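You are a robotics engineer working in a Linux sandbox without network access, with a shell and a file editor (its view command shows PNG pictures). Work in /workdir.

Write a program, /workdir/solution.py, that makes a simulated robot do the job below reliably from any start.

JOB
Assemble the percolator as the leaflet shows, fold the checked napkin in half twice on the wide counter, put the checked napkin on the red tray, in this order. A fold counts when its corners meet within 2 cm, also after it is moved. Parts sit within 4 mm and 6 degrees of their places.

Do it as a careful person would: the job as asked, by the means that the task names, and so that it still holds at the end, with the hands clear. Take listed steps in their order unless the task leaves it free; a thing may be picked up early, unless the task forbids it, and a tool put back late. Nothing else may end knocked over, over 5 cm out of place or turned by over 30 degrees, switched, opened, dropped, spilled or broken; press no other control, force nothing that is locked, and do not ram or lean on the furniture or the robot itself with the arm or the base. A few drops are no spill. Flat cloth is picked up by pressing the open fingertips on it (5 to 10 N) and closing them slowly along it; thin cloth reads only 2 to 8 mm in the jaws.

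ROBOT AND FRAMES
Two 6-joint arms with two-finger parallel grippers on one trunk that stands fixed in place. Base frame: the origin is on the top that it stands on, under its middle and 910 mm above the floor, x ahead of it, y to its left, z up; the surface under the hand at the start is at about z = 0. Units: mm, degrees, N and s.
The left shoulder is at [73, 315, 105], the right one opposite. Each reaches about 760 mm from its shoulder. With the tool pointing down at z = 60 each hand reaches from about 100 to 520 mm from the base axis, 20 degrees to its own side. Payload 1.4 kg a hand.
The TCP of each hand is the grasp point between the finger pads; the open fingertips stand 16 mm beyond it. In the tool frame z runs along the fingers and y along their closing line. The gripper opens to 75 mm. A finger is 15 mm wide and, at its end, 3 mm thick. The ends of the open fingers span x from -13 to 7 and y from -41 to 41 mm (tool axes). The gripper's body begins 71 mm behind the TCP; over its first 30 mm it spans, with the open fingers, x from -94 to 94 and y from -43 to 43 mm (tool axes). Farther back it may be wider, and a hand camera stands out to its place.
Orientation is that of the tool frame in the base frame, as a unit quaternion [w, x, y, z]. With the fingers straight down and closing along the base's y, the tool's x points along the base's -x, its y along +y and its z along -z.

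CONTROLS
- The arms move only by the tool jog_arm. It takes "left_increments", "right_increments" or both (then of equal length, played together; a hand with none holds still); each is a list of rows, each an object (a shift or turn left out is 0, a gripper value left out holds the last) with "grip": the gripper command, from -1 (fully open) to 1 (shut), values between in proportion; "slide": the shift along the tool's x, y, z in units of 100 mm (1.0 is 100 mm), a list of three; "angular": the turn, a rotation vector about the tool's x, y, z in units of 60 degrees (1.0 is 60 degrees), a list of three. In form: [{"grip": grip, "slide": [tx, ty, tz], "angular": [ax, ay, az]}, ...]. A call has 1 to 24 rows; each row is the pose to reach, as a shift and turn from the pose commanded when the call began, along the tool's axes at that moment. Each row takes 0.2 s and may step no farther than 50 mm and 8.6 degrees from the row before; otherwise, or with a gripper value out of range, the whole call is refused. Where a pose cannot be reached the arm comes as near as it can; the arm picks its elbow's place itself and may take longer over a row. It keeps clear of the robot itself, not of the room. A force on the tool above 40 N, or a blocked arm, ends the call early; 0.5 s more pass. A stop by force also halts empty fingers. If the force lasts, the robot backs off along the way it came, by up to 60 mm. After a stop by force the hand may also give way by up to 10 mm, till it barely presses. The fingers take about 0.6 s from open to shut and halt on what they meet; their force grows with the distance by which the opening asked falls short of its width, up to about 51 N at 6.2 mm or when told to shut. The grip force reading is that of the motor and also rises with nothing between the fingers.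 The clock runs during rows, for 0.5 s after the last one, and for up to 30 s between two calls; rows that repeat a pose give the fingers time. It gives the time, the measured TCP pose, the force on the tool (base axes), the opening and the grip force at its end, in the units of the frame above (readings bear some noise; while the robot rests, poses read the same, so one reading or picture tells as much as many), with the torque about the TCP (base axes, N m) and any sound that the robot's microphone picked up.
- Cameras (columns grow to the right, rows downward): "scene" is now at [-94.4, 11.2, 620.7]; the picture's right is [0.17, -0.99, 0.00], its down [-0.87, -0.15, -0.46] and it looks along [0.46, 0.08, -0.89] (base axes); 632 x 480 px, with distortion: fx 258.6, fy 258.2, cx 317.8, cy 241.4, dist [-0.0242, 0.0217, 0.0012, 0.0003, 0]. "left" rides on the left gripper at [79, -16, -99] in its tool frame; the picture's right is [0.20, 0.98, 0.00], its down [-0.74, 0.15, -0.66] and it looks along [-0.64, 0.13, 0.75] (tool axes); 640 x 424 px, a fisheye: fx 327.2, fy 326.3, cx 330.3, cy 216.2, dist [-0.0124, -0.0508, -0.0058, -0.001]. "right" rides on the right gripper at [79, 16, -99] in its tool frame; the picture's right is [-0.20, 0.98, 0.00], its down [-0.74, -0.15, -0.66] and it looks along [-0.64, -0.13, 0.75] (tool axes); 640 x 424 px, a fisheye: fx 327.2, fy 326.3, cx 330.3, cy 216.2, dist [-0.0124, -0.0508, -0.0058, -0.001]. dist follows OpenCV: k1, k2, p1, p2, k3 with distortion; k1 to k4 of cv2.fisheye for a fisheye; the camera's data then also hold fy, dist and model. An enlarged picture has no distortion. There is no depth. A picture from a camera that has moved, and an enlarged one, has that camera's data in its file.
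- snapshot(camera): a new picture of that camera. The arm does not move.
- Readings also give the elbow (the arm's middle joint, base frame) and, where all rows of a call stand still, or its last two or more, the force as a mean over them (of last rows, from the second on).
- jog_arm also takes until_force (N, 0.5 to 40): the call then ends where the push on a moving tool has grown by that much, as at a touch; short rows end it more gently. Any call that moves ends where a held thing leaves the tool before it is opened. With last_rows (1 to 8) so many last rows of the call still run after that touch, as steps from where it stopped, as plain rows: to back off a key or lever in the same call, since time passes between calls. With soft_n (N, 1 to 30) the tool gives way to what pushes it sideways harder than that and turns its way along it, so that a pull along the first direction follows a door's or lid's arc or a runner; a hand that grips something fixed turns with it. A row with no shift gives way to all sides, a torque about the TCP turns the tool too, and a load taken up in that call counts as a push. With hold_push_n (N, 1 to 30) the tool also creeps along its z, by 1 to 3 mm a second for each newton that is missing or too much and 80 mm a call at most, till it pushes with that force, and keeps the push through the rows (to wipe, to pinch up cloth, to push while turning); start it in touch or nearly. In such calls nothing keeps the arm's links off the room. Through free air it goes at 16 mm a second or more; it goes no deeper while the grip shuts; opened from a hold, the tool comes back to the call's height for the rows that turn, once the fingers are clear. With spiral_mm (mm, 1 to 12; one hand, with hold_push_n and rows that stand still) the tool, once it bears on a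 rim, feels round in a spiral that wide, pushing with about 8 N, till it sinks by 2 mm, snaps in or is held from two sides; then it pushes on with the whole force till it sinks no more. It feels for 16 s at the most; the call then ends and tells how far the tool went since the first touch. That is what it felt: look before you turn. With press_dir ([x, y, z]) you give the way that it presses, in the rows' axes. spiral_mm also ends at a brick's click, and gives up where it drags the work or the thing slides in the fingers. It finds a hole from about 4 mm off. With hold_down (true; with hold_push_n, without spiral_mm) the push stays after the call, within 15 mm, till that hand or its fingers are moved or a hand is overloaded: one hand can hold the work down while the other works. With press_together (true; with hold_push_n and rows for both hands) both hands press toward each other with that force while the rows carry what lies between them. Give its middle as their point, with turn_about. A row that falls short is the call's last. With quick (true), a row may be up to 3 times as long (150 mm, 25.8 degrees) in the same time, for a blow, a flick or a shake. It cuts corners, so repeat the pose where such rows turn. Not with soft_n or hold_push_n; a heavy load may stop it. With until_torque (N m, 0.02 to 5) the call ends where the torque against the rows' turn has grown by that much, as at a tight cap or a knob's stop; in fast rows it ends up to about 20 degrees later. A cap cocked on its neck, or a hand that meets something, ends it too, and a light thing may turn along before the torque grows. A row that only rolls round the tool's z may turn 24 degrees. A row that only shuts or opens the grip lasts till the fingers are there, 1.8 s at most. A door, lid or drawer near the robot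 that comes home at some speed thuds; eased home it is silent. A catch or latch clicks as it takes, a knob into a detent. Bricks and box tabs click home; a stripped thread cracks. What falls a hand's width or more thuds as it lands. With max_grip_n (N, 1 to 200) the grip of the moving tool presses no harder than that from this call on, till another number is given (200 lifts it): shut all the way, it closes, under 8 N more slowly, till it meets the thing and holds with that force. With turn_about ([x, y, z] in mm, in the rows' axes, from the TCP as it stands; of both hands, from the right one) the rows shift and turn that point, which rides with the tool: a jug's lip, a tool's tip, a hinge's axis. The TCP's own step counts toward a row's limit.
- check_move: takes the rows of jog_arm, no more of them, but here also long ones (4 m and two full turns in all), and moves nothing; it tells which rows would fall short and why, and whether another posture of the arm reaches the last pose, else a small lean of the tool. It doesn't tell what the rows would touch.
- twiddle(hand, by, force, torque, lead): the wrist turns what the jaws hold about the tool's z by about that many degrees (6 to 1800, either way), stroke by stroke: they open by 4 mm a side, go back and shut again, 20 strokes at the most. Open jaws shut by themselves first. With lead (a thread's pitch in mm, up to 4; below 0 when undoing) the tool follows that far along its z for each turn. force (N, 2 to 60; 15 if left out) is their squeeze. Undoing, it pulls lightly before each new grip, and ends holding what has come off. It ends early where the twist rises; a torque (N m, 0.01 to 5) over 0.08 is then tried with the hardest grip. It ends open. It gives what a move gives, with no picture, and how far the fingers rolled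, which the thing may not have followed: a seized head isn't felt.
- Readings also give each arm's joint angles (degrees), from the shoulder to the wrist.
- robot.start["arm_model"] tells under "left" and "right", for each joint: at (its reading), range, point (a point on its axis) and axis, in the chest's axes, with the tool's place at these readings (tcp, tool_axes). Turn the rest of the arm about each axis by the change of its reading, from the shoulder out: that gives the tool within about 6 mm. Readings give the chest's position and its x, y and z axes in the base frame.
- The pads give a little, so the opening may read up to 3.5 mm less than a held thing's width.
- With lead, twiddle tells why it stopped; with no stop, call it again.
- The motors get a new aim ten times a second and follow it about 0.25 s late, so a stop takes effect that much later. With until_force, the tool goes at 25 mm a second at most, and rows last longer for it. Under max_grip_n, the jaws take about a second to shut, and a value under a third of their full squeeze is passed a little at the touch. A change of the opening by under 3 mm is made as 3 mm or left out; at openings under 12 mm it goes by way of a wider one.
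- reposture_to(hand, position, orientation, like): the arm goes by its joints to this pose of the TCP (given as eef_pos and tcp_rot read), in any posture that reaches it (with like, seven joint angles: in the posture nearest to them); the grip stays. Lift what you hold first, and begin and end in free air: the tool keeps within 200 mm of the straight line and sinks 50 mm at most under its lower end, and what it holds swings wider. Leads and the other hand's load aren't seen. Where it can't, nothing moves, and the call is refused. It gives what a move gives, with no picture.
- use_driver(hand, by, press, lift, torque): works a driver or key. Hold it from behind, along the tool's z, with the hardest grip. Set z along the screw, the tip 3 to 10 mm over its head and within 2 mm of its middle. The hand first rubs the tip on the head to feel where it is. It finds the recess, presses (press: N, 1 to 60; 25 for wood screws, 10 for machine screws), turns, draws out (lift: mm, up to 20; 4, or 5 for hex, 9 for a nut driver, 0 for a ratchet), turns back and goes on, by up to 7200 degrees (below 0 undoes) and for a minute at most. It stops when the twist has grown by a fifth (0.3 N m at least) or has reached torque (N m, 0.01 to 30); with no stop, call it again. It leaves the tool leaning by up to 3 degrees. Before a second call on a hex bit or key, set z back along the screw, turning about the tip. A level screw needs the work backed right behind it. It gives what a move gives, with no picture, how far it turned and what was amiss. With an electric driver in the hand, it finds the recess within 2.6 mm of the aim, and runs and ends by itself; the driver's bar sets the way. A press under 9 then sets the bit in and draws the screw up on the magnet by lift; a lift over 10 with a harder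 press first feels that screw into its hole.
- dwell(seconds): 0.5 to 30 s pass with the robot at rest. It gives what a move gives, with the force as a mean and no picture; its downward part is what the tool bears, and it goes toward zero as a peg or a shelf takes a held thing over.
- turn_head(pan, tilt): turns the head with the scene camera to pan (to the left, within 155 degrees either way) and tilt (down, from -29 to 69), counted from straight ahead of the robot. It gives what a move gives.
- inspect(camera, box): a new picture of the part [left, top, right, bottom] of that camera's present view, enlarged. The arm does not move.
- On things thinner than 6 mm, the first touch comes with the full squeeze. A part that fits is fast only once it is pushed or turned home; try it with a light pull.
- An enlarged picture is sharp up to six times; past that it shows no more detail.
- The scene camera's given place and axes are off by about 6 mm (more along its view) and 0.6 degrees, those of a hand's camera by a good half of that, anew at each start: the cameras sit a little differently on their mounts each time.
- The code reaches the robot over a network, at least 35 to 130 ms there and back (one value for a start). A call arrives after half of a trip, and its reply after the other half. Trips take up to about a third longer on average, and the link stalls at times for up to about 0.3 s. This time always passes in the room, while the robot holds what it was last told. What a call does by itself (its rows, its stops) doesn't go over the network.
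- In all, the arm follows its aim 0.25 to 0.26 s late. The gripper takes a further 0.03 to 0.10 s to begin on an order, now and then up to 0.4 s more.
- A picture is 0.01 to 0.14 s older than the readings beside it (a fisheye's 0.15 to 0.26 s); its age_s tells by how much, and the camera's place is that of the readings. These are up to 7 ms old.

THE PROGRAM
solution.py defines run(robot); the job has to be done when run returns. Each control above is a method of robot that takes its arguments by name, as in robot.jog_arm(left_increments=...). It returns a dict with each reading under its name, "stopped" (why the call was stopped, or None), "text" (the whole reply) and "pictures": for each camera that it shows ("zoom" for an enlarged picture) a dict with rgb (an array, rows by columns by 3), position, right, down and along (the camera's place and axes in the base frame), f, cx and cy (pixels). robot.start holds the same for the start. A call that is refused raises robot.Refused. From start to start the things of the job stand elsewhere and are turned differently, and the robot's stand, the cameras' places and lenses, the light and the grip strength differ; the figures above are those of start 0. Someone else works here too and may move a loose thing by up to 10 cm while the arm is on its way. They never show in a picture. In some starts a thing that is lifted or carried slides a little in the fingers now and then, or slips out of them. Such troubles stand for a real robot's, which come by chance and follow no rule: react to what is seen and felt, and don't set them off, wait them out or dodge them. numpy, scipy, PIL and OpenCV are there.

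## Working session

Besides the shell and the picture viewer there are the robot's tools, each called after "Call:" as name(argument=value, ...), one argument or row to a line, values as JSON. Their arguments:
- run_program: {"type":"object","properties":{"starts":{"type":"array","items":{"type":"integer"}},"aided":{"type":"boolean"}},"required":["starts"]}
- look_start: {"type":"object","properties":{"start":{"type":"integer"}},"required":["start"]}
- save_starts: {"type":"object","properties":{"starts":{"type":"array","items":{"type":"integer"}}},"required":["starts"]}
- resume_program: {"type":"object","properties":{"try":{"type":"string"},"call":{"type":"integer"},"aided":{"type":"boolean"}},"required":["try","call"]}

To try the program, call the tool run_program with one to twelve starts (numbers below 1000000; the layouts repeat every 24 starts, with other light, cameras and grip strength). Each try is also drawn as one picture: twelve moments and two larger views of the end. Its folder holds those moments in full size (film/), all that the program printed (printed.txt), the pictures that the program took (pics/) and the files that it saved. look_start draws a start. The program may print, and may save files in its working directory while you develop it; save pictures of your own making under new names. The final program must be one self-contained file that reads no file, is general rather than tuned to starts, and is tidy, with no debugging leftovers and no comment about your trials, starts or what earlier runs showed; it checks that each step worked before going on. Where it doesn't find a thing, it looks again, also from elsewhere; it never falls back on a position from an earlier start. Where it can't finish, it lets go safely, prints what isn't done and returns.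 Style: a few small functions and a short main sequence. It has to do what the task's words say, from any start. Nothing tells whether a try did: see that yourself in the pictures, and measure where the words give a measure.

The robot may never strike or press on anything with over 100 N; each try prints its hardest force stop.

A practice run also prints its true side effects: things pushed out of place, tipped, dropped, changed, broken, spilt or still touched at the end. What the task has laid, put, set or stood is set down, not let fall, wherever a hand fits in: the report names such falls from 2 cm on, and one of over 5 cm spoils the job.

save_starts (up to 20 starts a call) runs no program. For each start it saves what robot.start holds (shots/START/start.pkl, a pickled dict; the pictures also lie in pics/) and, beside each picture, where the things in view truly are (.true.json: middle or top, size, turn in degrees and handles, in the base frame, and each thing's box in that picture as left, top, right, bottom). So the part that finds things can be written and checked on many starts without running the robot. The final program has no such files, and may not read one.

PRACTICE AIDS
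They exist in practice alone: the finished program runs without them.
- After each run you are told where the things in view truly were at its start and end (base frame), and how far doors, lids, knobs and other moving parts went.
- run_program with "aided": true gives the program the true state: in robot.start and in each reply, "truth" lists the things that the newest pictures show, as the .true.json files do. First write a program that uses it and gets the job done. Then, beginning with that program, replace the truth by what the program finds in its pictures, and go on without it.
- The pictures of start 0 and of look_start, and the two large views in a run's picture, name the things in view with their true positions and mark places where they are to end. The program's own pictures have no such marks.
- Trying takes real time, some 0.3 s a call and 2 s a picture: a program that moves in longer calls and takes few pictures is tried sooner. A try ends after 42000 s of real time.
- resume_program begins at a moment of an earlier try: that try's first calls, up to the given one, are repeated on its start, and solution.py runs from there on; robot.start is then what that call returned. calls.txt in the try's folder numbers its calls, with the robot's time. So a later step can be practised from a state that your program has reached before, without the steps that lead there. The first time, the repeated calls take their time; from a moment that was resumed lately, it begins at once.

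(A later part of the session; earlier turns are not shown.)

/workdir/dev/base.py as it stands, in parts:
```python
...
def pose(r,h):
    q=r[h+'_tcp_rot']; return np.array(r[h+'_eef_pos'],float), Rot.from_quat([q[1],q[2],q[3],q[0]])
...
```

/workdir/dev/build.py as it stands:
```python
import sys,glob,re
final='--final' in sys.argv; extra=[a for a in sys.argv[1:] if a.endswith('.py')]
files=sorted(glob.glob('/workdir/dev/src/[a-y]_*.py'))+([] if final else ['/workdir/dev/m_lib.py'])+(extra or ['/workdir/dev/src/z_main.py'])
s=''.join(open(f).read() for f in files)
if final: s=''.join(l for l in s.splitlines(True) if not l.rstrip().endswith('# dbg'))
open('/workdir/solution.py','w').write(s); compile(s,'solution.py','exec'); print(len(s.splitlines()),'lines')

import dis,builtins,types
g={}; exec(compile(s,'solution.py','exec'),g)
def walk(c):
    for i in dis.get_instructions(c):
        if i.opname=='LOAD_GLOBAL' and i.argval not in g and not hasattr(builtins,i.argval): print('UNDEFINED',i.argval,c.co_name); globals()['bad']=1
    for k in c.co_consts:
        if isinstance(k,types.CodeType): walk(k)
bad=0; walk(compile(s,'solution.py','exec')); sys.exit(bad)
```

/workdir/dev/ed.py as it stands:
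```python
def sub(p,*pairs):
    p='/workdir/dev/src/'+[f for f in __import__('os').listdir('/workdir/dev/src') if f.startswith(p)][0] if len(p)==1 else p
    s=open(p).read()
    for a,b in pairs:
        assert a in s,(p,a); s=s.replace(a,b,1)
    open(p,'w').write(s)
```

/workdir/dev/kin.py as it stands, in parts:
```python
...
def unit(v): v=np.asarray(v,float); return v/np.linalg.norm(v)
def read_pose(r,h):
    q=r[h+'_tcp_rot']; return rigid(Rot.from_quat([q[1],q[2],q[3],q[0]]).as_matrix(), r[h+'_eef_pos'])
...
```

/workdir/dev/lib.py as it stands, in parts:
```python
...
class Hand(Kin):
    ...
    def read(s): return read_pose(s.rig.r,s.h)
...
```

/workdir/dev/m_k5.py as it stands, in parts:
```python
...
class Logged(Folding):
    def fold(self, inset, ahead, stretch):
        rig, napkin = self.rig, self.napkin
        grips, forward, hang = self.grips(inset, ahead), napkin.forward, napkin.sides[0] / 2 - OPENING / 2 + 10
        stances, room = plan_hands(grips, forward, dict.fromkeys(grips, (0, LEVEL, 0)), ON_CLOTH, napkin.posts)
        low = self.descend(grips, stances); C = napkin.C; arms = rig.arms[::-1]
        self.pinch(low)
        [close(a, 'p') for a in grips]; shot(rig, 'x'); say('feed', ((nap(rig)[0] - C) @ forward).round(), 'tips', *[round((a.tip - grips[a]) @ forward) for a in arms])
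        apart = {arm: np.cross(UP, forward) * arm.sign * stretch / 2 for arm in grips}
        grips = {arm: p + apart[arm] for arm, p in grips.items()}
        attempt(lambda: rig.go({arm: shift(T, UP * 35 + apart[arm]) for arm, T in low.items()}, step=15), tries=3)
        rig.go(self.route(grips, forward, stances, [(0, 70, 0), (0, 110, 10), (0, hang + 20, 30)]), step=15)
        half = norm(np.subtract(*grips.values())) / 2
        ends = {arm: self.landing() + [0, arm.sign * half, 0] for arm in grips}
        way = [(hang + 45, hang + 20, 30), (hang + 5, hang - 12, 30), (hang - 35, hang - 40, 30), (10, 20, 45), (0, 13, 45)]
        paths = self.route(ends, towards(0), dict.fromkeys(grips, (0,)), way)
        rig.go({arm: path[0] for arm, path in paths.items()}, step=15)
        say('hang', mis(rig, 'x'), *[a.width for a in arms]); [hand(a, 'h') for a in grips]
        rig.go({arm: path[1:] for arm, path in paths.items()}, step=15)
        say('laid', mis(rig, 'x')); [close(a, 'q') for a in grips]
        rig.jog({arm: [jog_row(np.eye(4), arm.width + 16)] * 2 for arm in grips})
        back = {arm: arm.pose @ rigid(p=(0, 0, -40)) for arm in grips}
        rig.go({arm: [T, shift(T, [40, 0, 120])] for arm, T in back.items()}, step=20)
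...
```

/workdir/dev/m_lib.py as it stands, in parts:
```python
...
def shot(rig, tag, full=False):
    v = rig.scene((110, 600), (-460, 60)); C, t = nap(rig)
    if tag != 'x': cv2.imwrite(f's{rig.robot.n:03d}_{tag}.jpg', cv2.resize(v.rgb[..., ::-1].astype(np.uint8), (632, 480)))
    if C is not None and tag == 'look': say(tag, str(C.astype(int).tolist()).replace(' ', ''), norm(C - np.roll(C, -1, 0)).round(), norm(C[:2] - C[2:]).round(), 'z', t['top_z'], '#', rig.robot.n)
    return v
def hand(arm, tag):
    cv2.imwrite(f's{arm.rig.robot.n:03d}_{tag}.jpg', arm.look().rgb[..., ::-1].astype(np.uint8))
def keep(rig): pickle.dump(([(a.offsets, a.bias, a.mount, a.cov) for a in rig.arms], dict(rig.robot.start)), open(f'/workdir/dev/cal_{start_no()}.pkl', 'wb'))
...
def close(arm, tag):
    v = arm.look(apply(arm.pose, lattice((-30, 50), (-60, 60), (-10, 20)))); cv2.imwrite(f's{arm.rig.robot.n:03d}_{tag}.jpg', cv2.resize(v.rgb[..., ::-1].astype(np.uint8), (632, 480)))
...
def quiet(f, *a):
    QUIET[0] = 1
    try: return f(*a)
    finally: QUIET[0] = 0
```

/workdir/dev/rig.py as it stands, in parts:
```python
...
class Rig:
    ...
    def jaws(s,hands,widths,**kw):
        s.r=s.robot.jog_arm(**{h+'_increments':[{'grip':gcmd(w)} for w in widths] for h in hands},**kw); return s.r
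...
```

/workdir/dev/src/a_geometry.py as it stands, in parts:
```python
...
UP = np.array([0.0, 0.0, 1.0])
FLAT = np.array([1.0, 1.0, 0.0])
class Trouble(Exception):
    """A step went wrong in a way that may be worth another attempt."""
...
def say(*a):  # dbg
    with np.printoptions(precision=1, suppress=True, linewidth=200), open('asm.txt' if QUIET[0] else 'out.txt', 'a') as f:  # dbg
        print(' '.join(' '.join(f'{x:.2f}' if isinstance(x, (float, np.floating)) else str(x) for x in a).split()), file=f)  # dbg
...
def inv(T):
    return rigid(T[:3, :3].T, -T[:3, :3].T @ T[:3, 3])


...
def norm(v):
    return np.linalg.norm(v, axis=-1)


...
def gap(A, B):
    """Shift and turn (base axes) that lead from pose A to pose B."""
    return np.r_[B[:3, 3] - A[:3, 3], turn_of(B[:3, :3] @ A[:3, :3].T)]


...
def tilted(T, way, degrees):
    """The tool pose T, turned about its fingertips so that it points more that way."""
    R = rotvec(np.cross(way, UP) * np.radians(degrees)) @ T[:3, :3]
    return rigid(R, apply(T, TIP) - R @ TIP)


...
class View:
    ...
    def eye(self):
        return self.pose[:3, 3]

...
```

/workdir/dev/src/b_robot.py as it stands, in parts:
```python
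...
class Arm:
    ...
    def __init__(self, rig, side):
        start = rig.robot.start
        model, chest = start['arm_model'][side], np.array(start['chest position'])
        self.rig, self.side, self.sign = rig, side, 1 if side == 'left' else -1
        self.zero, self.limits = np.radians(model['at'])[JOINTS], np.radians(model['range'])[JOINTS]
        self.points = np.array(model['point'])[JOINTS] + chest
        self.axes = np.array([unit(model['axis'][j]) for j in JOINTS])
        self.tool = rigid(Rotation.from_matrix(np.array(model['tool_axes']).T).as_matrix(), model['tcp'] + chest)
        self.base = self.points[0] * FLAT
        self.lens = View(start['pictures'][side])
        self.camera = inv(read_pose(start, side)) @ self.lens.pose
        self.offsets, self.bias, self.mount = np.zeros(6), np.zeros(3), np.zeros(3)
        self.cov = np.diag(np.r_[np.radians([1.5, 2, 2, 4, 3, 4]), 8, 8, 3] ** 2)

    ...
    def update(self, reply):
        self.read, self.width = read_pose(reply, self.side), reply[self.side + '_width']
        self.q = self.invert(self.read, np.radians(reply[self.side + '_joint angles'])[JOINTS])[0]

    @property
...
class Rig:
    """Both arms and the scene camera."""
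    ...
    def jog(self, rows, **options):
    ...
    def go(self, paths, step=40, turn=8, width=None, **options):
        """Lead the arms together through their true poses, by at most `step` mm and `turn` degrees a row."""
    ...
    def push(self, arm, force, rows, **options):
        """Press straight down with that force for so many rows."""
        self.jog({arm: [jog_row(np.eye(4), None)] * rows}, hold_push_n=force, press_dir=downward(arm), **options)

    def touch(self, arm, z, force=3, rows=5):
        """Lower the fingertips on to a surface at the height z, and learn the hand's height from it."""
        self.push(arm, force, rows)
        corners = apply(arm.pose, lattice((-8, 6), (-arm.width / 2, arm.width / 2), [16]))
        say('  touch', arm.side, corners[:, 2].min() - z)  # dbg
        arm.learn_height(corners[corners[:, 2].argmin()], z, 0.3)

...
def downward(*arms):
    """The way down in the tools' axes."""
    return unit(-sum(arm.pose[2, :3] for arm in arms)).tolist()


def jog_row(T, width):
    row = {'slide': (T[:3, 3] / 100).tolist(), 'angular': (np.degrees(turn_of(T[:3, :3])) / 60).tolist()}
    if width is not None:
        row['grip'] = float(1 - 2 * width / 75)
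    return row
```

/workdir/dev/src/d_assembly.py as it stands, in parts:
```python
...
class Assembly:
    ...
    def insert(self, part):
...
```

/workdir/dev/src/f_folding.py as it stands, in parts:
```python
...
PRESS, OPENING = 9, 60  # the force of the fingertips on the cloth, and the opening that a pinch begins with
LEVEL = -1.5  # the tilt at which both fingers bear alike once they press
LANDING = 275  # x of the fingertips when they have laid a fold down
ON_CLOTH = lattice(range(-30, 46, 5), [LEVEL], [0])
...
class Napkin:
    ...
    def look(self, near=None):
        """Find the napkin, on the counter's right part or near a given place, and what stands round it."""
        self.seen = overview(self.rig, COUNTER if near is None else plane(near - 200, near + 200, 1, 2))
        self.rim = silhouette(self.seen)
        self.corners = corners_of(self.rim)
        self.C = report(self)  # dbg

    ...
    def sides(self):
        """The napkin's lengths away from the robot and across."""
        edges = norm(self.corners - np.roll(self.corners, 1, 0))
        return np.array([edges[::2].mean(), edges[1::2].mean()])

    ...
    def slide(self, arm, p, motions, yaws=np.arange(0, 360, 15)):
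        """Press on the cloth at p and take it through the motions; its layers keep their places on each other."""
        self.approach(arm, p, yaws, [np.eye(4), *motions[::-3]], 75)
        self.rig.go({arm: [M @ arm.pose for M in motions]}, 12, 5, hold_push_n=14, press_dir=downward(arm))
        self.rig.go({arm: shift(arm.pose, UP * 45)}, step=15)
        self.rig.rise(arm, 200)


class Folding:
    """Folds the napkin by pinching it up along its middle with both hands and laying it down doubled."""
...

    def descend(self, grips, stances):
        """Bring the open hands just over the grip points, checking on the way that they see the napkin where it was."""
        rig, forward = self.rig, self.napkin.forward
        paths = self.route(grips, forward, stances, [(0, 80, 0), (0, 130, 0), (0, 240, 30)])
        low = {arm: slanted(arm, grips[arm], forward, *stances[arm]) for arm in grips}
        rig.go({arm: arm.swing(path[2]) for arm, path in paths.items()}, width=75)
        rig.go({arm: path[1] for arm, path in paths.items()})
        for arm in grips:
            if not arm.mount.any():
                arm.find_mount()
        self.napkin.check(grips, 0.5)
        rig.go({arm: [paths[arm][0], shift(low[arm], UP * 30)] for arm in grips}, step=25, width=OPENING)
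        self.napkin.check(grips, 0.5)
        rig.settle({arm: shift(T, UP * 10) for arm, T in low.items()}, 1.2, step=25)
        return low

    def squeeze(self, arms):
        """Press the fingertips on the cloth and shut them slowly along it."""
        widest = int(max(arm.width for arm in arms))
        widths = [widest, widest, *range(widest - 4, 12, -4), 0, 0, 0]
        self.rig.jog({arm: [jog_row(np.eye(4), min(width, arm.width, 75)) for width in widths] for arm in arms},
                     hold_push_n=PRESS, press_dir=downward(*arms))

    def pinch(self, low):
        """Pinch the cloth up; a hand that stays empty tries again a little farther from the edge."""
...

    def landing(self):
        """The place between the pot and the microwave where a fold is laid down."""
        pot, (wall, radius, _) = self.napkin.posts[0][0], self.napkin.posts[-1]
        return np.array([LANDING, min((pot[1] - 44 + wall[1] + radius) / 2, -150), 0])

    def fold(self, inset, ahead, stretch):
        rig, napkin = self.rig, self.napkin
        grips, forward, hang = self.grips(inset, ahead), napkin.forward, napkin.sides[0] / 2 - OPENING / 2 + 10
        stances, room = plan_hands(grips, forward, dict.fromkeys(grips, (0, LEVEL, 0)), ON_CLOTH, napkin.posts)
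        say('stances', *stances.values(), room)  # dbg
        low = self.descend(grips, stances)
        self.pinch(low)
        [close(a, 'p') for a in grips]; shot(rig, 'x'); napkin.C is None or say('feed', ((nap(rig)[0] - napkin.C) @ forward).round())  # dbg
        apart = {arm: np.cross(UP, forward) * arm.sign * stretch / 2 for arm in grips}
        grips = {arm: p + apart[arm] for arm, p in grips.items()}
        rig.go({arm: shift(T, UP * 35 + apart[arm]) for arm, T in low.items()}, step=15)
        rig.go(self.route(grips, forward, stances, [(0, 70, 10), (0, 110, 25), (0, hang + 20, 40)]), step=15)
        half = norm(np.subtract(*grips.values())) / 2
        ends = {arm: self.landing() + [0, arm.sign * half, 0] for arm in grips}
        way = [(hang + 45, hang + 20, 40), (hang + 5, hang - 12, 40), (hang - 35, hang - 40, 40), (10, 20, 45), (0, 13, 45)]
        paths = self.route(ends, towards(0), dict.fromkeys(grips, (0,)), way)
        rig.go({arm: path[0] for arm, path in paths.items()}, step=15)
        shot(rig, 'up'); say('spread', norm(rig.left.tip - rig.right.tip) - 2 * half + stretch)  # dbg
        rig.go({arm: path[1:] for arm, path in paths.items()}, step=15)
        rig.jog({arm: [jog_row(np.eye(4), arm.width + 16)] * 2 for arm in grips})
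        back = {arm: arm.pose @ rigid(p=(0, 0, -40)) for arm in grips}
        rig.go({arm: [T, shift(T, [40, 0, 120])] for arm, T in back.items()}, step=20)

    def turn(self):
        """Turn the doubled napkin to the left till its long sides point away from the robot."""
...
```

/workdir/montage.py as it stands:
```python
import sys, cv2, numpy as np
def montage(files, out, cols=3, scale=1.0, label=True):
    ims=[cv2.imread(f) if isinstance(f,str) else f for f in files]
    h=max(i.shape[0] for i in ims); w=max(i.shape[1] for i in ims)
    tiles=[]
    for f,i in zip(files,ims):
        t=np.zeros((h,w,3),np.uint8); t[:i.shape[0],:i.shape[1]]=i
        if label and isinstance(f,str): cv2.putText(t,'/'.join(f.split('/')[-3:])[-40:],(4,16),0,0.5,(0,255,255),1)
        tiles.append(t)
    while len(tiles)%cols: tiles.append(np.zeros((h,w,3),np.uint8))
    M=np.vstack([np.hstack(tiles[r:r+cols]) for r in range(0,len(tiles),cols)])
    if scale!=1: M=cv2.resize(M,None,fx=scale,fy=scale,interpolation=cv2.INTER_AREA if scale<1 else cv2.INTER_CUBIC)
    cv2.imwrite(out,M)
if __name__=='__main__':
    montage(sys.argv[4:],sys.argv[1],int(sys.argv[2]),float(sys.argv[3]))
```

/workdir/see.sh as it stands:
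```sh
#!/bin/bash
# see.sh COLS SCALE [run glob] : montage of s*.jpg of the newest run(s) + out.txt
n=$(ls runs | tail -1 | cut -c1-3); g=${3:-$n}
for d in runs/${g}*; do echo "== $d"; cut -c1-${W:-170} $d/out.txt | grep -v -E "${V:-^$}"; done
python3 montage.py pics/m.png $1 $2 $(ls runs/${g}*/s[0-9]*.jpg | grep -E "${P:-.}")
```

Call:
run_program(
  starts=[3,17,29],
  aided=true,
)

```text
start 3: the program ran to its end; ended at 89 s after 73 calls; force stops 0; side effects: gingham napkin is still touched; picture: runs/054_start3/film.png
truly, at the start (base frame, mm): percolator middle [441.0, 120.0, 58.0], turned -131.0 degrees; pump stem middle [281.0, 349.0, 56.0], turned -178.0 degrees; coil spring middle [343.0, 408.0, 12.0], turned -178.0 degrees; coffee strainer middle [407.0, 349.0, 22.0], turned -178.0 degrees; spreader disc middle [402.0, 480.0, 10.0], turned -178.0 degrees; percolator lid middle [278.0, 467.0, 24.0], turned -178.0 degrees; checked napkin middle [392.0, -166.0, 0.0], its own corners [[164.0, -63.0, 1.0], [288.0, -384.0, 1.0], [609.0, -266.0, 1.0], [486.0, 54.0, 1.0]], 100% lying open; wide counter top [400.0, 70.0, 0.0], turned -90.0 degrees; red tray top [339.0, 412.0, 4.0], turned -178.0 degrees; red tray middle [339.0, 412.0, 6.0], turned -178.0 degrees; microwave door middle [481.0, -493.0, 144.0], turned to 0.0 degrees (shut 0.0, open 100.0); microwave time dial middle [236.0, -468.0, 149.0], turned to 0.0 degrees (shut 0.0, open 330.0); microwave stop button middle [258.0, -477.0, 47.0], slid to -0.0 (shut 0.0, open 2.0); microwave start button middle [214.0, -477.0, 47.0], slid to -0.0 (shut 0.0, open 2.0); orange t-shirt middle [195.0, 794.0, 2.0], its own corners (two of the hem, then the upper outer ends) [[362.0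, 1025.0, 2.0], [29.0, 1025.0, 2.0], [-57.0, 679.0, 3.0], [447.0, 679.0, 3.0]], the middle of its top edge [195.0, 591.0, 2.0], 100% lying open; microwave turntable middle [472.0, -663.0, 49.0], turned to 0.0 degrees (shut 0.0, open 90.0)
truly, at the end (base frame, mm): percolator middle [441.0, 120.0, 58.0], turned -131.0 degrees; pump stem middle [281.0, 349.0, 56.0], turned -178.0 degrees; coil spring middle [343.0, 408.0, 12.0], turned -178.0 degrees; coffee strainer middle [407.0, 349.0, 22.0], turned -178.0 degrees; spreader disc middle [402.0, 480.0, 10.0], turned -178.0 degrees; percolator lid middle [278.0, 467.0, 24.0], turned -178.0 degrees; checked napkin middle [403.0, -160.0, 1.0], its own corners [[190.0, -57.0, 1.0], [317.0, -376.0, 1.0], [621.0, -243.0, 1.0], [455.0, 58.0, 1.0]], 96% lying open; wide counter top [400.0, 70.0, 0.0], turned -90.0 degrees; red tray top [339.0, 412.0, 4.0], turned -178.0 degrees; microwave door middle [481.0, -493.0, 144.0], turned to 0.0 degrees (shut 0.0, open 100.0); microwave stop button middle [258.0, -477.0, 47.0], slid to -0.0 (shut 0.0, open 2.0); microwave start button middle [214.0, -477.0, 47.0], slid to -0.0 (shut 0.0, open 2.0); microwave time dial middle [236.0, -468.0, 149.0], turned to 0.0 degrees (shut 0.0, open 330.0); microwave turntable middle [472.0, -663.0, 49.0], turned to 0.0 degrees (shut 0.0, open 90.0); red tray middle [339.0, 412.0, 6.0], turned -178.0 degrees; glass dish middle [425.0, -678.0, 296.0], turned 180.0 degrees
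truly, parts that move: microwave door turns from 0 (shut) to 100 (open) degrees: 0 at the start, 0 to 0 on the way, 0 at the end; microwave time dial turns from 0 (shut) to 330 (open) degrees: 0 at the start, 0 to 0 on the way, 0 at the end; microwave stop button slides from 0 (shut) to 2 (open) mm: -0 at the start, -0 to -0 on the way, -0 at the end; microwave start button slides from 0 (shut) to 2 (open) mm: -0 at the start, -0 to -0 on the way, -0 at the end; microwave turntable turns from 0 (shut) to 90 (open) degrees: 0 at the start, 0 to 0 on the way, 0 at the end

start 17: the program ran to its end; ended at 81 s after 72 calls; force stops 0; side effects: gingham napkin is still touched; picture: runs/054_start17/film.png
truly, at the start (base frame, mm): percolator middle [354.0, 130.0, 58.0], turned -171.0 degrees; pump stem middle [406.0, 272.0, 56.0], turned -91.0 degrees; coil spring middle [351.0, 337.0, 12.0], turned -91.0 degrees; coffee strainer middle [414.0, 398.0, 22.0], turned -91.0 degrees; spreader disc middle [282.0, 400.0, 10.0], turned -91.0 degrees; percolator lid middle [288.0, 276.0, 24.0], turned -91.0 degrees; checked napkin middle [415.0, -180.0, 0.0], its own corners [[209.0, -39.0, 1.0], [275.0, -375.0, 1.0], [612.0, -316.0, 1.0], [545.0, 21.0, 1.0]], 100% lying open; wide counter top [400.0, 70.0, 0.0], turned -90.0 degrees; red tray top [347.0, 333.0, 4.0], turned -91.0 degrees; red tray middle [347.0, 333.0, 6.0], turned -91.0 degrees; microwave door middle [481.0, -493.0, 144.0], turned to 0.0 degrees (shut 0.0, open 100.0); microwave time dial middle [236.0, -468.0, 149.0], turned to 0.0 degrees (shut 0.0, open 330.0); microwave stop button middle [258.0, -477.0, 47.0], slid to -0.0 (shut 0.0, open 2.0); microwave start button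 middle [214.0, -477.0, 47.0], slid to -0.0 (shut 0.0, open 2.0); percolator leaflet middle [708.0, 161.0, 133.0], turned -84.0 degrees; microwave turntable middle [472.0, -663.0, 49.0], turned to 0.0 degrees (shut 0.0, open 90.0)
truly, at the end (base frame, mm): percolator middle [354.0, 130.0, 58.0], turned -171.0 degrees; pump stem middle [406.0, 272.0, 56.0], turned -91.0 degrees; coil spring middle [351.0, 337.0, 12.0], turned -91.0 degrees; coffee strainer middle [414.0, 398.0, 22.0], turned -91.0 degrees; spreader disc middle [282.0, 400.0, 10.0], turned -91.0 degrees; percolator lid middle [288.0, 276.0, 24.0], turned -91.0 degrees; checked napkin middle [434.0, -178.0, 0.0], its own corners [[231.0, -36.0, 1.0], [301.0, -373.0, 1.0], [630.0, -313.0, 1.0], [553.0, 22.0, 1.0]], 100% lying open; wide counter top [400.0, 70.0, 0.0], turned -90.0 degrees; red tray top [347.0, 333.0, 4.0], turned -91.0 degrees; microwave door middle [481.0, -493.0, 144.0], turned to 0.0 degrees (shut 0.0, open 100.0); microwave stop button middle [258.0, -477.0, 47.0], slid to -0.0 (shut 0.0, open 2.0); microwave start button middle [214.0, -477.0, 47.0], slid to -0.0 (shut 0.0, open 2.0); microwave time dial middle [236.0, -468.0, 149.0], turned to 0.0 degrees (shut 0.0, open 330.0); red tray middle [347.0, 333.0, 6.0], turned -91.0 degrees; percolator leaflet middle [708.0, 161.0, 133.0], turned -84.0 degrees; glass dish middle [425.0, -678.0, 296.0], turned 180.0 degrees
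truly, parts that move: microwave door turns from 0 (shut) to 100 (open) degrees: 0 at the start, 0 to 0 on the way, 0 at the end; microwave time dial turns from 0 (shut) to 330 (open) degrees: 0 at the start, 0 to 0 on the way, 0 at the end; microwave stop button slides from 0 (shut) to 2 (open) mm: -0 at the start, -0 to -0 on the way, -0 at the end; microwave start button slides from 0 (shut) to 2 (open) mm: -0 at the start, -0 to -0 on the way, -0 at the end; microwave turntable turns from 0 (shut) to 90 (open) degrees: 0 at the start, 0 to 0 on the way, 0 at the end

start 29: the program ran to its end; ended at 106 s after 88 calls; force stops 0; side effects: none; picture: runs/054_start29/film.png
truly, at the start (base frame, mm): percolator middle [386.0, 98.0, 58.0], turned -168.0 degrees; pump stem middle [278.0, 461.0, 56.0], turned 86.0 degrees; coil spring middle [329.0, 393.0, 12.0], turned 86.0 degrees; coffee strainer middle [263.0, 336.0, 22.0], turned 86.0 degrees; spreader disc middle [394.0, 326.0, 10.0], turned 86.0 degrees; percolator lid middle [395.0, 450.0, 24.0], turned 86.0 degrees; checked napkin middle [353.0, -197.0, 0.0], its own corners [[136.0, -73.0, 1.0], [228.0, -403.0, 1.0], [560.0, -318.0, 1.0], [468.0, 12.0, 1.0]], 100% lying open; wide counter top [400.0, 70.0, 0.0], turned -90.0 degrees; red tray top [333.0, 397.0, 4.0], turned 86.0 degrees; red tray middle [333.0, 397.0, 6.0], turned 86.0 degrees; microwave door middle [481.0, -493.0, 144.0], turned to 0.0 degrees (shut 0.0, open 100.0); microwave time dial middle [236.0, -468.0, 149.0], turned to 0.0 degrees (shut 0.0, open 330.0); microwave stop button middle [258.0, -477.0, 47.0], slid to -0.0 (shut 0.0, open 2.0); orange t-shirt middle [195.0, 794.0, 2.0], its own corners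 (two of the hem, then the upper outer ends) [[362.0, 1025.0, 2.0], [29.0, 1025.0, 2.0], [-57.0, 679.0, 3.0], [447.0, 679.0, 3.0]], the middle of its top edge [195.0, 591.0, 2.0], 100% lying open; microwave start button middle [214.0, -477.0, 47.0], slid to -0.0 (shut 0.0, open 2.0); microwave turntable middle [472.0, -663.0, 49.0], turned to 0.0 degrees (shut 0.0, open 90.0)
truly, at the end (base frame, mm): percolator middle [386.0, 98.0, 58.0], turned -168.0 degrees; pump stem middle [278.0, 461.0, 56.0], turned 86.0 degrees; coil spring middle [329.0, 393.0, 12.0], turned 86.0 degrees; coffee strainer middle [263.0, 336.0, 22.0], turned 86.0 degrees; spreader disc middle [394.0, 326.0, 10.0], turned 86.0 degrees; percolator lid middle [395.0, 450.0, 24.0], turned 86.0 degrees; checked napkin middle [347.0, -193.0, 2.0], its own corners [[428.0, -10.0, 1.0], [430.0, -354.0, 1.0], [425.0, -366.0, 2.0], [418.0, -23.0, 2.0]], 53% lying open; wide counter top [400.0, 70.0, 0.0], turned -90.0 degrees; red tray top [333.0, 397.0, 4.0], turned 86.0 degrees; microwave time dial middle [236.0, -468.0, 149.0], turned to 0.0 degrees (shut 0.0, open 330.0); microwave door middle [481.0, -493.0, 144.0], turned to 0.0 degrees (shut 0.0, open 100.0); microwave stop button middle [258.0, -477.0, 47.0], slid to -0.0 (shut 0.0, open 2.0); red tray middle [333.0, 397.0, 6.0], turned 86.0 degrees; microwave start button middle [214.0, -477.0, 47.0], slid to -0.0 (shut 0.0, open 2.0); glass dish middle [425.0, -678.0, 296.0], turned 180.0 degrees
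truly, parts that move: microwave door turns from 0 (shut) to 100 (open) degrees: 0 at the start, 0 to 0 on the way, 0 at the end; microwave time dial turns from 0 (shut) to 330 (open) degrees: 0 at the start, 0 to 0 on the way, 0 at the end; microwave stop button slides from 0 (shut) to 2 (open) mm: -0 at the start, -0 to -0 on the way, -0 at the end; microwave start button slides from 0 (shut) to 2 (open) mm: -0 at the start, -0 to -0 on the way, -0 at the end; microwave turntable turns from 0 (shut) to 90 (open) degrees: 0 at the start, 0 to 0 on the way, 0 at the end; toaster cancel button slides from 0 (shut) to 2 (open) mm: -0 at the start, -0 to -0 on the way, -0 at the end; toaster browning dial turns from 0 (shut) to 250 (open) degrees: 100 at the start, 100 to 100 on the way, 100 at the end
```

```bash
cd /workdir; V='^mount' P='_[opq].jpg|s0[4-9]._look' W=200 ./see.sh 7 0.42
```

```text
== runs/054_start17
NOTE None ['left hand out of reach, approached as far as the arm can: row 5 (row 5: joint 4 at its end (1 is at the shoulder); short by 12.0 mm and 3.0 degrees)']
left -0.90 [-3.5 -2.5 -1.7 -0.7 0.6 1. 1.8 2.7 4.2 5.3 6.1 7.1 8.2 9.4]
[ 1.9 1.5 2.2 2.1 -2.2 -3.1 -3.5 -3.2 -2.7 -3.7 -3.9 -3.3 -3.6 -2.5]
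k 5.50 1.47
right -0.07 [-4.1 -3.4 -2.5 -1.3 -0.3 0.3 1.4 2.4 3.4 4.4 5.4 6.4 7.3 8.3]
[ 2.5 3.1 2.5 2.5 1.1 -2.4 -2.8 -2.7 -2.6 -2.6 -2.6 -2.5 -3. -2.9]
k 5.50 1.79
half [ 9. 19. 10. -0.] 2.00 1.01 1.53
pinch 0.00 0.00 z 1.40 1.98
FAILED empty
== runs/054_start29
left -1.20 [-5.9 -5. -4. -2.8 -1.8 -0.7 0.2 0.6 1.3 2.4 3.5 4.3 5.4 6.6]
[ 1.3 2. 1.4 1.7 1.9 2.3 -1.1 -2.8 -3.4 -3.3 -3.2 -3.6 -3.5 -3.4]
k 6.50 0.59
right -0.07 [-4.2 -3.3 -2.6 -1.4 -0.6 0.6 1. 2.1 3.1 4.3 5.2 6.1 6.9 8.2]
[ 2.1 2.3 2.1 2.2 2.3 -1. -2.6 -3.5 -3.6 -3.4 -2.9 -3.3 -3.9 -3.4]
k 4.50 0.54
half [ 11. 25. -4. -17.] 15.00 2.59 3.38
pinch 2.00 1.70 z 3.21 3.71
feed [ 25. 31. -16. -21.] tips 11 0
hang [[20,-13,9],[10,-14,12]] 1.70 2.00
laid [[-5,-13,1],[-11,-12,1]]
look [ 346. -194.] 3 [163. 347.] gaps 16 13 [[-6,-12],[-11,-12]] z 17 # 88
== runs/054_start3
left -1.08 [-5.5 -4.7 -3.5 -2.3 -1.2 -0.1 0.6 0.9 1.5 2.6 4. 4.9 5.9 6.8]
[ 1.8 2.3 1.1 1.8 2.5 2.2 -0.3 -2.4 -3.1 -3.4 -4. -3.3 -3.2 -3.4]
k 6.50 1.04
right -0.41 [-4.7 -3.9 -2.9 -1.9 -0.8 0.1 0.8 2.2 2.9 4. 4.8 6. 7.1 7.8]
[ 2.5 2.8 2. 2.7 2.6 0. -2.6 -3.2 -3.1 -2.5 -3.3 -3.1 -2.6 -3.1]
k 8.50 3.96
half [ 11. 17. 15. -17.] 16.00 0.49 1.27
pinch 1.80 0.00 z 0.89 1.78
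FAILED empty
```

```bash
cd /workdir; cp -r dev/src dev/src_ctx8a
cat > /tmp/e.py <<'E'
import sys; sys.path.insert(0,'/workdir/dev')
from ed import sub
sub('b',("""        self.read, self.width = read_pose(reply, self.side), reply[self.side + '_width']
""","""        self.read, self.width = read_pose(reply, self.side), reply[self.side + '_width']
        self.moment = np.array(reply[self.side + '_moment'])
"""),
("""    def touch(self""",'''    def level(self, arm, force, tolerance=0.06):
        """Rock the open, pressing hand till both fingertips bear alike."""
        for i in range(12):
            axis = unit(np.cross(arm.pose[:3, 1], UP))
            arm.log.append(round(100 * arm.moment @ axis))  # dbg
            if abs(arm.moment @ axis) < tolerance:
                return
            goal = tilted(arm.pose, np.cross(UP, axis), np.clip(2.5 * arm.moment @ axis, -0.8, 0.8))
            self.jog({arm: [jog_row(inv(arm.pose) @ goal, None)] * 2},
                     hold_push_n=force, press_dir=downward(arm), hold_down=True)

    def touch(self'''),
("""        self.base = self.points[0] * FLAT
""","""        self.base = self.points[0] * FLAT
        self.log = []  # dbg
"""))
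s=open('/workdir/dev/src/f_folding.py').read()
a=s.index('    def squeeze(self'); b=s.index('    def landing(self')
s=s[:a]+'''    def pinch(self, opening):
        """Press the fingertips on the cloth, gather a ridge between them, and shut them on it."""
        rig, arms = self.rig, self.rig.arms
        for arm in arms:
            rig.push(arm, PRESS, 8, hold_down=True)
        for arm in arms:
            arm.log = []  # dbg
            rig.level(arm, PRESS)
        say('level', *[a.log for a in arms])  # dbg
        rows = [jog_row(np.eye(4), width) for width in np.linspace(opening, 26, 7)[[1, 2, 3, 4, 5, 6, 6]]]
        with suppress(Trouble):
            rig.jog(dict.fromkeys(arms, rows), hold_push_n=PRESS, press_dir=downward(*arms))
        [close(a, 'o') for a in arms]  # dbg
        for arm in arms:
            rig.push(arm, 1, 10)
        for arm in arms:
            with suppress(Trouble):
                rig.jaws(arm, 22, 18, 14, 0, 0)
        say('pinch', *[arm.width for arm in arms])  # dbg
        if min(arm.width for arm in arms) < 1:
            raise Trouble('the fingers catch no cloth')

'''+s[b:]
open('/workdir/dev/src/f_folding.py','w').write(s)
sub('f',("LEVEL = -1.5  # the tilt at which both fingers bear alike once they press\n","LEVEL = -1  # the tilt at which both fingers bear about alike once they press\n"),
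("def descend(self, grips, stances):","def descend(self, grips, stances, opening):"),
("step=25, width=OPENING)","step=25, width=opening)"),
("def fold(self, inset, ahead, stretch):","def fold(self, inset, ahead, opening, stretch=8):"),
("napkin.sides[0] / 2 - OPENING / 2 + 10","napkin.sides[0] / 2 - 10"),
("self.descend(grips, stances)\n        self.pinch(low)","self.descend(grips, stances, opening)\n        self.pinch(opening)"),
("[(0, 70, 10), (0, 110, 25), (0, hang + 20, 40)]","[(0, 70, 0), (0, 110, 10), (0, hang + 20, 30)]"),
("[(hang + 45, hang + 20, 40), (hang + 5, hang - 12, 40), (hang - 35, hang - 40, 40),","[(hang + 45, hang + 20, 30), (hang + 5, hang - 12, 30), (hang - 35, hang - 40, 30),"),
("        shot(rig, 'up'); say('spread', norm(rig.left.tip - rig.right.tip) - 2 * half + stretch)  # dbg\n","        [hand(a, 'h') for a in grips]  # dbg\n"),
("""        self.rig.go({arm: [M @ arm.pose for M in motions]}, 12, 5, hold_push_n=14, press_dir=downward(arm))
""","""        arm.log = []; first = arm.pose  # dbg
        for last, M in zip([np.eye(4), *motions], motions):
            self.rig.level(arm, PRESS, 0.12)
            self.rig.go({arm: M @ inv(last) @ arm.pose}, 12, 5, hold_push_n=PRESS, press_dir=downward(arm), hold_down=True)
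        say('  slid', (gap(first, arm.pose) * [1, 1, 1, 57, 57, 57]).round(), str(arm.log).replace(',', ''))  # dbg
"""))
E
python3 /tmp/e.py; cat > dev/m_k2.py <<'E'
def run(robot):
    rig, napkin = quiet(setup, robot); F = Folding(napkin)
    try:
        F.fold(16, 0, 50); napkin.look(); F.turn(); keep(rig); F.fold(28, 0, 56); napkin.look(); keep(rig)
    except Trouble as t: say('FAILED', t)
E
python3 dev/build.py dev/m_k2.py
```

```text
1359 lines
```

Call:
run_program(
  starts=[3,17,29,42],
  aided=true,
)

```text
start 3: the program ran to its end; ended at 189 s after 122 calls; force stops 0; side effects: none; picture: runs/055_start3/film.png
truly, at the start (base frame, mm): percolator middle [441.0, 120.0, 58.0], turned -131.0 degrees; pump stem middle [281.0, 349.0, 56.0], turned -178.0 degrees; coil spring middle [343.0, 408.0, 12.0], turned -178.0 degrees; coffee strainer middle [407.0, 349.0, 22.0], turned -178.0 degrees; spreader disc middle [402.0, 480.0, 10.0], turned -178.0 degrees; percolator lid middle [278.0, 467.0, 24.0], turned -178.0 degrees; checked napkin middle [392.0, -166.0, 0.0], its own corners [[164.0, -63.0, 1.0], [288.0, -384.0, 1.0], [609.0, -266.0, 1.0], [486.0, 54.0, 1.0]], 100% lying open; wide counter top [400.0, 70.0, 0.0], turned -90.0 degrees; red tray top [339.0, 412.0, 4.0], turned -178.0 degrees; red tray middle [339.0, 412.0, 6.0], turned -178.0 degrees; microwave door middle [481.0, -493.0, 144.0], turned to 0.0 degrees (shut 0.0, open 100.0); microwave time dial middle [236.0, -468.0, 149.0], turned to 0.0 degrees (shut 0.0, open 330.0); microwave stop button middle [258.0, -477.0, 47.0], slid to -0.0 (shut 0.0, open 2.0); microwave start button middle [214.0, -477.0, 47.0], slid to -0.0 (shut 0.0, open 2.0);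 orange t-shirt middle [195.0, 794.0, 2.0], its own corners (two of the hem, then the upper outer ends) [[362.0, 1025.0, 2.0], [29.0, 1025.0, 2.0], [-57.0, 679.0, 3.0], [447.0, 679.0, 3.0]], the middle of its top edge [195.0, 591.0, 2.0], 100% lying open; microwave turntable middle [472.0, -663.0, 49.0], turned to 0.0 degrees (shut 0.0, open 90.0)
truly, at the end (base frame, mm): percolator middle [441.0, 120.0, 58.0], turned -131.0 degrees; pump stem middle [281.0, 349.0, 56.0], turned -178.0 degrees; coil spring middle [343.0, 408.0, 12.0], turned -178.0 degrees; coffee strainer middle [407.0, 349.0, 22.0], turned -178.0 degrees; spreader disc middle [402.0, 480.0, 10.0], turned -178.0 degrees; percolator lid middle [278.0, 467.0, 24.0], turned -178.0 degrees; checked napkin middle [349.0, -233.0, 8.0], its own corners [[414.0, -190.0, 1.0], [466.0, -276.0, 4.0], [421.0, -132.0, 2.0], [418.0, -136.0, 1.0]], 33% lying open; wide counter top [400.0, 70.0, 0.0], turned -90.0 degrees; red tray top [339.0, 412.0, 4.0], turned -178.0 degrees; microwave time dial middle [236.0, -468.0, 149.0], turned to 0.0 degrees (shut 0.0, open 330.0); microwave door middle [481.0, -493.0, 144.0], turned to 0.0 degrees (shut 0.0, open 100.0); microwave stop button middle [258.0, -477.0, 47.0], slid to -0.0 (shut 0.0, open 2.0); microwave start button middle [214.0, -477.0, 47.0], slid to -0.0 (shut 0.0, open 2.0); red tray middle [339.0, 412.0, 6.0], turned -178.0 degrees; glass dish middle [425.0, -678.0, 296.0], turned 180.0 degrees
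truly, parts that move: microwave door turns from 0 (shut) to 100 (open) degrees: 0 at the start, 0 to 0 on the way, 0 at the end; microwave time dial turns from 0 (shut) to 330 (open) degrees: 0 at the start, 0 to 0 on the way, 0 at the end; microwave stop button slides from 0 (shut) to 2 (open) mm: -0 at the start, -0 to -0 on the way, -0 at the end; microwave start button slides from 0 (shut) to 2 (open) mm: -0 at the start, -0 to -0 on the way, -0 at the end; microwave turntable turns from 0 (shut) to 90 (open) degrees: 0 at the start, 0 to 0 on the way, 0 at the end; toaster cancel button slides from 0 (shut) to 2 (open) mm: -0 at the start, -0 to -0 on the way, -0 at the end; toaster browning dial turns from 0 (shut) to 250 (open) degrees: 100 at the start, 100 to 100 on the way, 100 at the end

start 17: the program ran to its end; ended at 204 s after 152 calls; force stops 0; side effects: none; picture: runs/055_start17/film.png
truly, at the start (base frame, mm): percolator middle [354.0, 130.0, 58.0], turned -171.0 degrees; pump stem middle [406.0, 272.0, 56.0], turned -91.0 degrees; coil spring middle [351.0, 337.0, 12.0], turned -91.0 degrees; coffee strainer middle [414.0, 398.0, 22.0], turned -91.0 degrees; spreader disc middle [282.0, 400.0, 10.0], turned -91.0 degrees; percolator lid middle [288.0, 276.0, 24.0], turned -91.0 degrees; checked napkin middle [415.0, -180.0, 0.0], its own corners [[209.0, -39.0, 1.0], [275.0, -375.0, 1.0], [612.0, -316.0, 1.0], [545.0, 21.0, 1.0]], 100% lying open; wide counter top [400.0, 70.0, 0.0], turned -90.0 degrees; red tray top [347.0, 333.0, 4.0], turned -91.0 degrees; red tray middle [347.0, 333.0, 6.0], turned -91.0 degrees; microwave door middle [481.0, -493.0, 144.0], turned to 0.0 degrees (shut 0.0, open 100.0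); microwave time dial middle [236.0, -468.0, 149.0], turned to 0.0 degrees (shut 0.0, open 330.0); microwave stop button middle [258.0, -477.0, 47.0], slid to -0.0 (shut 0.0, open 2.0); microwave start button middle [214.0, -477.0, 47.0], slid to -0.0 (shut 0.0, open 2.0); percolator leaflet middle [708.0, 161.0, 133.0], turned -84.0 degrees; microwave turntable middle [472.0, -663.0, 49.0], turned to 0.0 degrees (shut 0.0, open 90.0)
truly, at the end (base frame, mm): percolator middle [354.0, 130.0, 58.0], turned -171.0 degrees; pump stem middle [406.0, 272.0, 56.0], turned -91.0 degrees; coil spring middle [351.0, 337.0, 12.0], turned -91.0 degrees; coffee strainer middle [414.0, 398.0, 22.0], turned -91.0 degrees; spreader disc middle [282.0, 400.0, 10.0], turned -91.0 degrees; percolator lid middle [288.0, 276.0, 24.0], turned -91.0 degrees; checked napkin middle [367.0, -226.0, 11.0], its own corners [[384.0, -185.0, 1.0], [503.0, -286.0, 5.0], [401.0, -99.0, 2.0], [389.0, -108.0, 1.0]], 34% lying open; wide counter top [400.0, 70.0, 0.0], turned -90.0 degrees; red tray top [347.0, 333.0, 4.0], turned -91.0 degrees; microwave time dial middle [236.0, -468.0, 149.0], turned to 0.0 degrees (shut 0.0, open 330.0); microwave door middle [481.0, -493.0, 144.0], turned to 0.0 degrees (shut 0.0, open 100.0); red tray middle [347.0, 333.0, 6.0], turned -91.0 degrees; microwave stop button middle [258.0, -477.0, 47.0], slid to -0.0 (shut 0.0, open 2.0); microwave start button middle [214.0, -477.0, 47.0], slid to -0.0 (shut 0.0, open 2.0); glass dish middle [425.0, -678.0, 296.0], turned 180.0 degrees
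truly, parts that move: microwave door turns from 0 (shut) to 100 (open) degrees: 0 at the start, 0 to 0 on the way, 0 at the end; microwave time dial turns from 0 (shut) to 330 (open) degrees: 0 at the start, 0 to 0 on the way, 0 at the end; microwave stop button slides from 0 (shut) to 2 (open) mm: -0 at the start, -0 to -0 on the way, -0 at the end; microwave start button slides from 0 (shut) to 2 (open) mm: -0 at the start, -0 to -0 on the way, -0 at the end; microwave turntable turns from 0 (shut) to 90 (open) degrees: 0 at the start, 0 to 0 on the way, 0 at the end; toaster cancel button slides from 0 (shut) to 2 (open) mm: -0 at the start, -0 to -0 on the way, -0 at the end; toaster browning dial turns from 0 (shut) to 250 (open) degrees: 100 at the start, 100 to 100 on the way, 100 at the end

start 29: the program ran to its end; ended at 174 s after 126 calls; force stops 0; side effects: none; picture: runs/055_start29/film.png
truly, at the start (base frame, mm): percolator middle [386.0, 98.0, 58.0], turned -168.0 degrees; pump stem middle [278.0, 461.0, 56.0], turned 86.0 degrees; coil spring middle [329.0, 393.0, 12.0], turned 86.0 degrees; coffee strainer middle [263.0, 336.0, 22.0], turned 86.0 degrees; spreader disc middle [394.0, 326.0, 10.0], turned 86.0 degrees; percolator lid middle [395.0, 450.0, 24.0], turned 86.0 degrees; checked napkin middle [353.0, -197.0, 0.0], its own corners [[136.0, -73.0, 1.0], [228.0, -403.0, 1.0], [560.0, -318.0, 1.0], [468.0, 12.0, 1.0]], 100% lying open; wide counter top [400.0, 70.0, 0.0], turned -90.0 degrees; red tray top [333.0, 397.0, 4.0], turned 86.0 degrees; red tray middle [333.0, 397.0, 6.0], turned 86.0 degrees; microwave door middle [481.0, -493.0, 144.0], turned to 0.0 degrees (shut 0.0, open 100.0); microwave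 time dial middle [236.0, -468.0, 149.0], turned to 0.0 degrees (shut 0.0, open 330.0); microwave stop button middle [258.0, -477.0, 47.0], slid to -0.0 (shut 0.0, open 2.0); orange t-shirt middle [195.0, 794.0, 2.0], its own corners (two of the hem, then the upper outer ends) [[362.0, 1025.0, 2.0], [29.0, 1025.0, 2.0], [-57.0, 679.0, 3.0], [447.0, 679.0, 3.0]], the middle of its top edge [195.0, 591.0, 2.0], 100% lying open; microwave start button middle [214.0, -477.0, 47.0], slid to -0.0 (shut 0.0, open 2.0); microwave turntable middle [472.0, -663.0, 49.0], turned to 0.0 degrees (shut 0.0, open 90.0)
truly, at the end (base frame, mm): percolator middle [386.0, 98.0, 58.0], turned -168.0 degrees; pump stem middle [278.0, 461.0, 56.0], turned 86.0 degrees; coil spring middle [329.0, 393.0, 12.0], turned 86.0 degrees; coffee strainer middle [263.0, 336.0, 22.0], turned 86.0 degrees; spreader disc middle [394.0, 326.0, 10.0], turned 86.0 degrees; percolator lid middle [395.0, 450.0, 24.0], turned 86.0 degrees; checked napkin middle [327.0, -223.0, 4.0], its own corners [[414.0, -141.0, 1.0], [411.0, -148.0, 2.0], [414.0, -142.0, 2.0], [397.0, -148.0, 1.0]], 28% lying open; red tray top [333.0, 397.0, 4.0], turned 86.0 degrees; microwave time dial middle [236.0, -468.0, 149.0], turned to 0.0 degrees (shut 0.0, open 330.0); microwave door middle [481.0, -493.0, 144.0], turned to 0.0 degrees (shut 0.0, open 100.0); microwave stop button middle [258.0, -477.0, 47.0], slid to -0.0 (shut 0.0, open 2.0); red tray middle [333.0, 397.0, 6.0], turned 86.0 degrees; microwave start button middle [214.0, -477.0, 47.0], slid to -0.0 (shut 0.0, open 2.0); glass dish middle [425.0, -678.0, 296.0], turned 180.0 degrees
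truly, parts that move: microwave door turns from 0 (shut) to 100 (open) degrees: 0 at the start, 0 to 0 on the way, 0 at the end; microwave time dial turns from 0 (shut) to 330 (open) degrees: 0 at the start, 0 to 0 on the way, 0 at the end; microwave stop button slides from 0 (shut) to 2 (open) mm: -0 at the start, -0 to -0 on the way, -0 at the end; microwave start button slides from 0 (shut) to 2 (open) mm: -0 at the start, -0 to -0 on the way, -0 at the end; microwave turntable turns from 0 (shut) to 90 (open) degrees: 0 at the start, 0 to 0 on the way, 0 at the end; toaster cancel button slides from 0 (shut) to 2 (open) mm: -0 at the start, -0 to -0 on the way, -0 at the end; toaster browning dial turns from 0 (shut) to 250 (open) degrees: 100 at the start, 100 to 100 on the way, 100 at the end

start 42: the program ran to its end; ended at 188 s after 133 calls; force stops 0; side effects: none; picture: runs/055_start42/film.png
truly, at the start (base frame, mm): percolator middle [439.0, 66.0, 58.0], turned 9.0 degrees; pump stem middle [260.0, 223.0, 56.0], turned -161.0 degrees; coil spring middle [303.0, 296.0, 12.0], turned -161.0 degrees; coffee strainer middle [381.0, 257.0, 22.0], turned -161.0 degrees; spreader disc middle [339.0, 382.0, 10.0], turned -161.0 degrees; percolator lid middle [224.0, 335.0, 24.0], turned -161.0 degrees; checked napkin middle [376.0, -256.0, 0.0], its own corners [[175.0, -107.0, 1.0], [229.0, -446.0, 1.0], [568.0, -398.0, 1.0], [513.0, -60.0, 1.0]], 100% lying open; wide counter top [400.0, 20.0, 0.0], turned -90.0 degrees; red tray top [297.0, 299.0, 4.0], turned -161.0 degrees; red tray middle [297.0, 299.0, 6.0], turned -161.0 degrees; microwave door middle [481.0, -543.0, 144.0], turned to 0.0 degrees (shut 0.0, open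 100.0); microwave time dial middle [236.0, -518.0, 149.0], turned to 0.0 degrees (shut 0.0, open 330.0); microwave stop button middle [258.0, -527.0, 47.0], slid to -0.0 (shut 0.0, open 2.0); percolator leaflet middle [680.0, 210.0, 133.0], turned -99.0 degrees; microwave start button middle [214.0, -527.0, 47.0], slid to -0.0 (shut 0.0, open 2.0); splint basket middle [630.0, 630.0, 43.0], turned -180.0 degrees
truly, at the end (base frame, mm): percolator middle [439.0, 66.0, 58.0], turned 9.0 degrees; pump stem middle [260.0, 223.0, 56.0], turned -161.0 degrees; coil spring middle [303.0, 296.0, 12.0], turned -161.0 degrees; coffee strainer middle [381.0, 257.0, 22.0], turned -161.0 degrees; spreader disc middle [339.0, 382.0, 10.0], turned -161.0 degrees; percolator lid middle [224.0, 335.0, 24.0], turned -161.0 degrees; checked napkin middle [350.0, -286.0, 14.0], its own corners [[358.0, -292.0, 1.0], [483.0, -335.0, 1.0], [406.0, -165.0, 1.0], [368.0, -239.0, 8.0]], 32% lying open; wide counter top [400.0, 20.0, 0.0], turned -90.0 degrees; red tray top [297.0, 299.0, 4.0], turned -161.0 degrees; microwave time dial middle [236.0, -518.0, 149.0], turned to 0.0 degrees (shut 0.0, open 330.0); red tray middle [297.0, 299.0, 6.0], turned -161.0 degrees; microwave door middle [481.0, -543.0, 144.0], turned to 0.0 degrees (shut 0.0, open 100.0); microwave stop button middle [258.0, -527.0, 47.0], slid to -0.0 (shut 0.0, open 2.0); microwave start button middle [214.0, -527.0, 47.0], slid to -0.0 (shut 0.0, open 2.0)
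truly, parts that move: microwave door turns from 0 (shut) to 100 (open) degrees: 0 at the start, 0 to 0 on the way, 0 at the end; microwave time dial turns from 0 (shut) to 330 (open) degrees: 0 at the start, 0 to 0 on the way, 0 at the end; microwave stop button slides from 0 (shut) to 2 (open) mm: -0 at the start, -0 to -0 on the way, -0 at the end; microwave start button slides from 0 (shut) to 2 (open) mm: -0 at the start, -0 to -0 on the way, -0 at the end; microwave turntable turns from 0 (shut) to 90 (open) degrees: 0 at the start, 0 to 0 on the way, 0 at the end; toaster cancel button slides from 0 (shut) to 2 (open) mm: -0 at the start, -0 to -0 on the way, -0 at the end; toaster browning dial turns from 0 (shut) to 250 (open) degrees: 100 at the start, 100 to 100 on the way, 100 at the end; toaster lever slides from 0 (shut) to 76 (open) mm: -0 at the start, -0 to -0 on the way, -0 at the end
```

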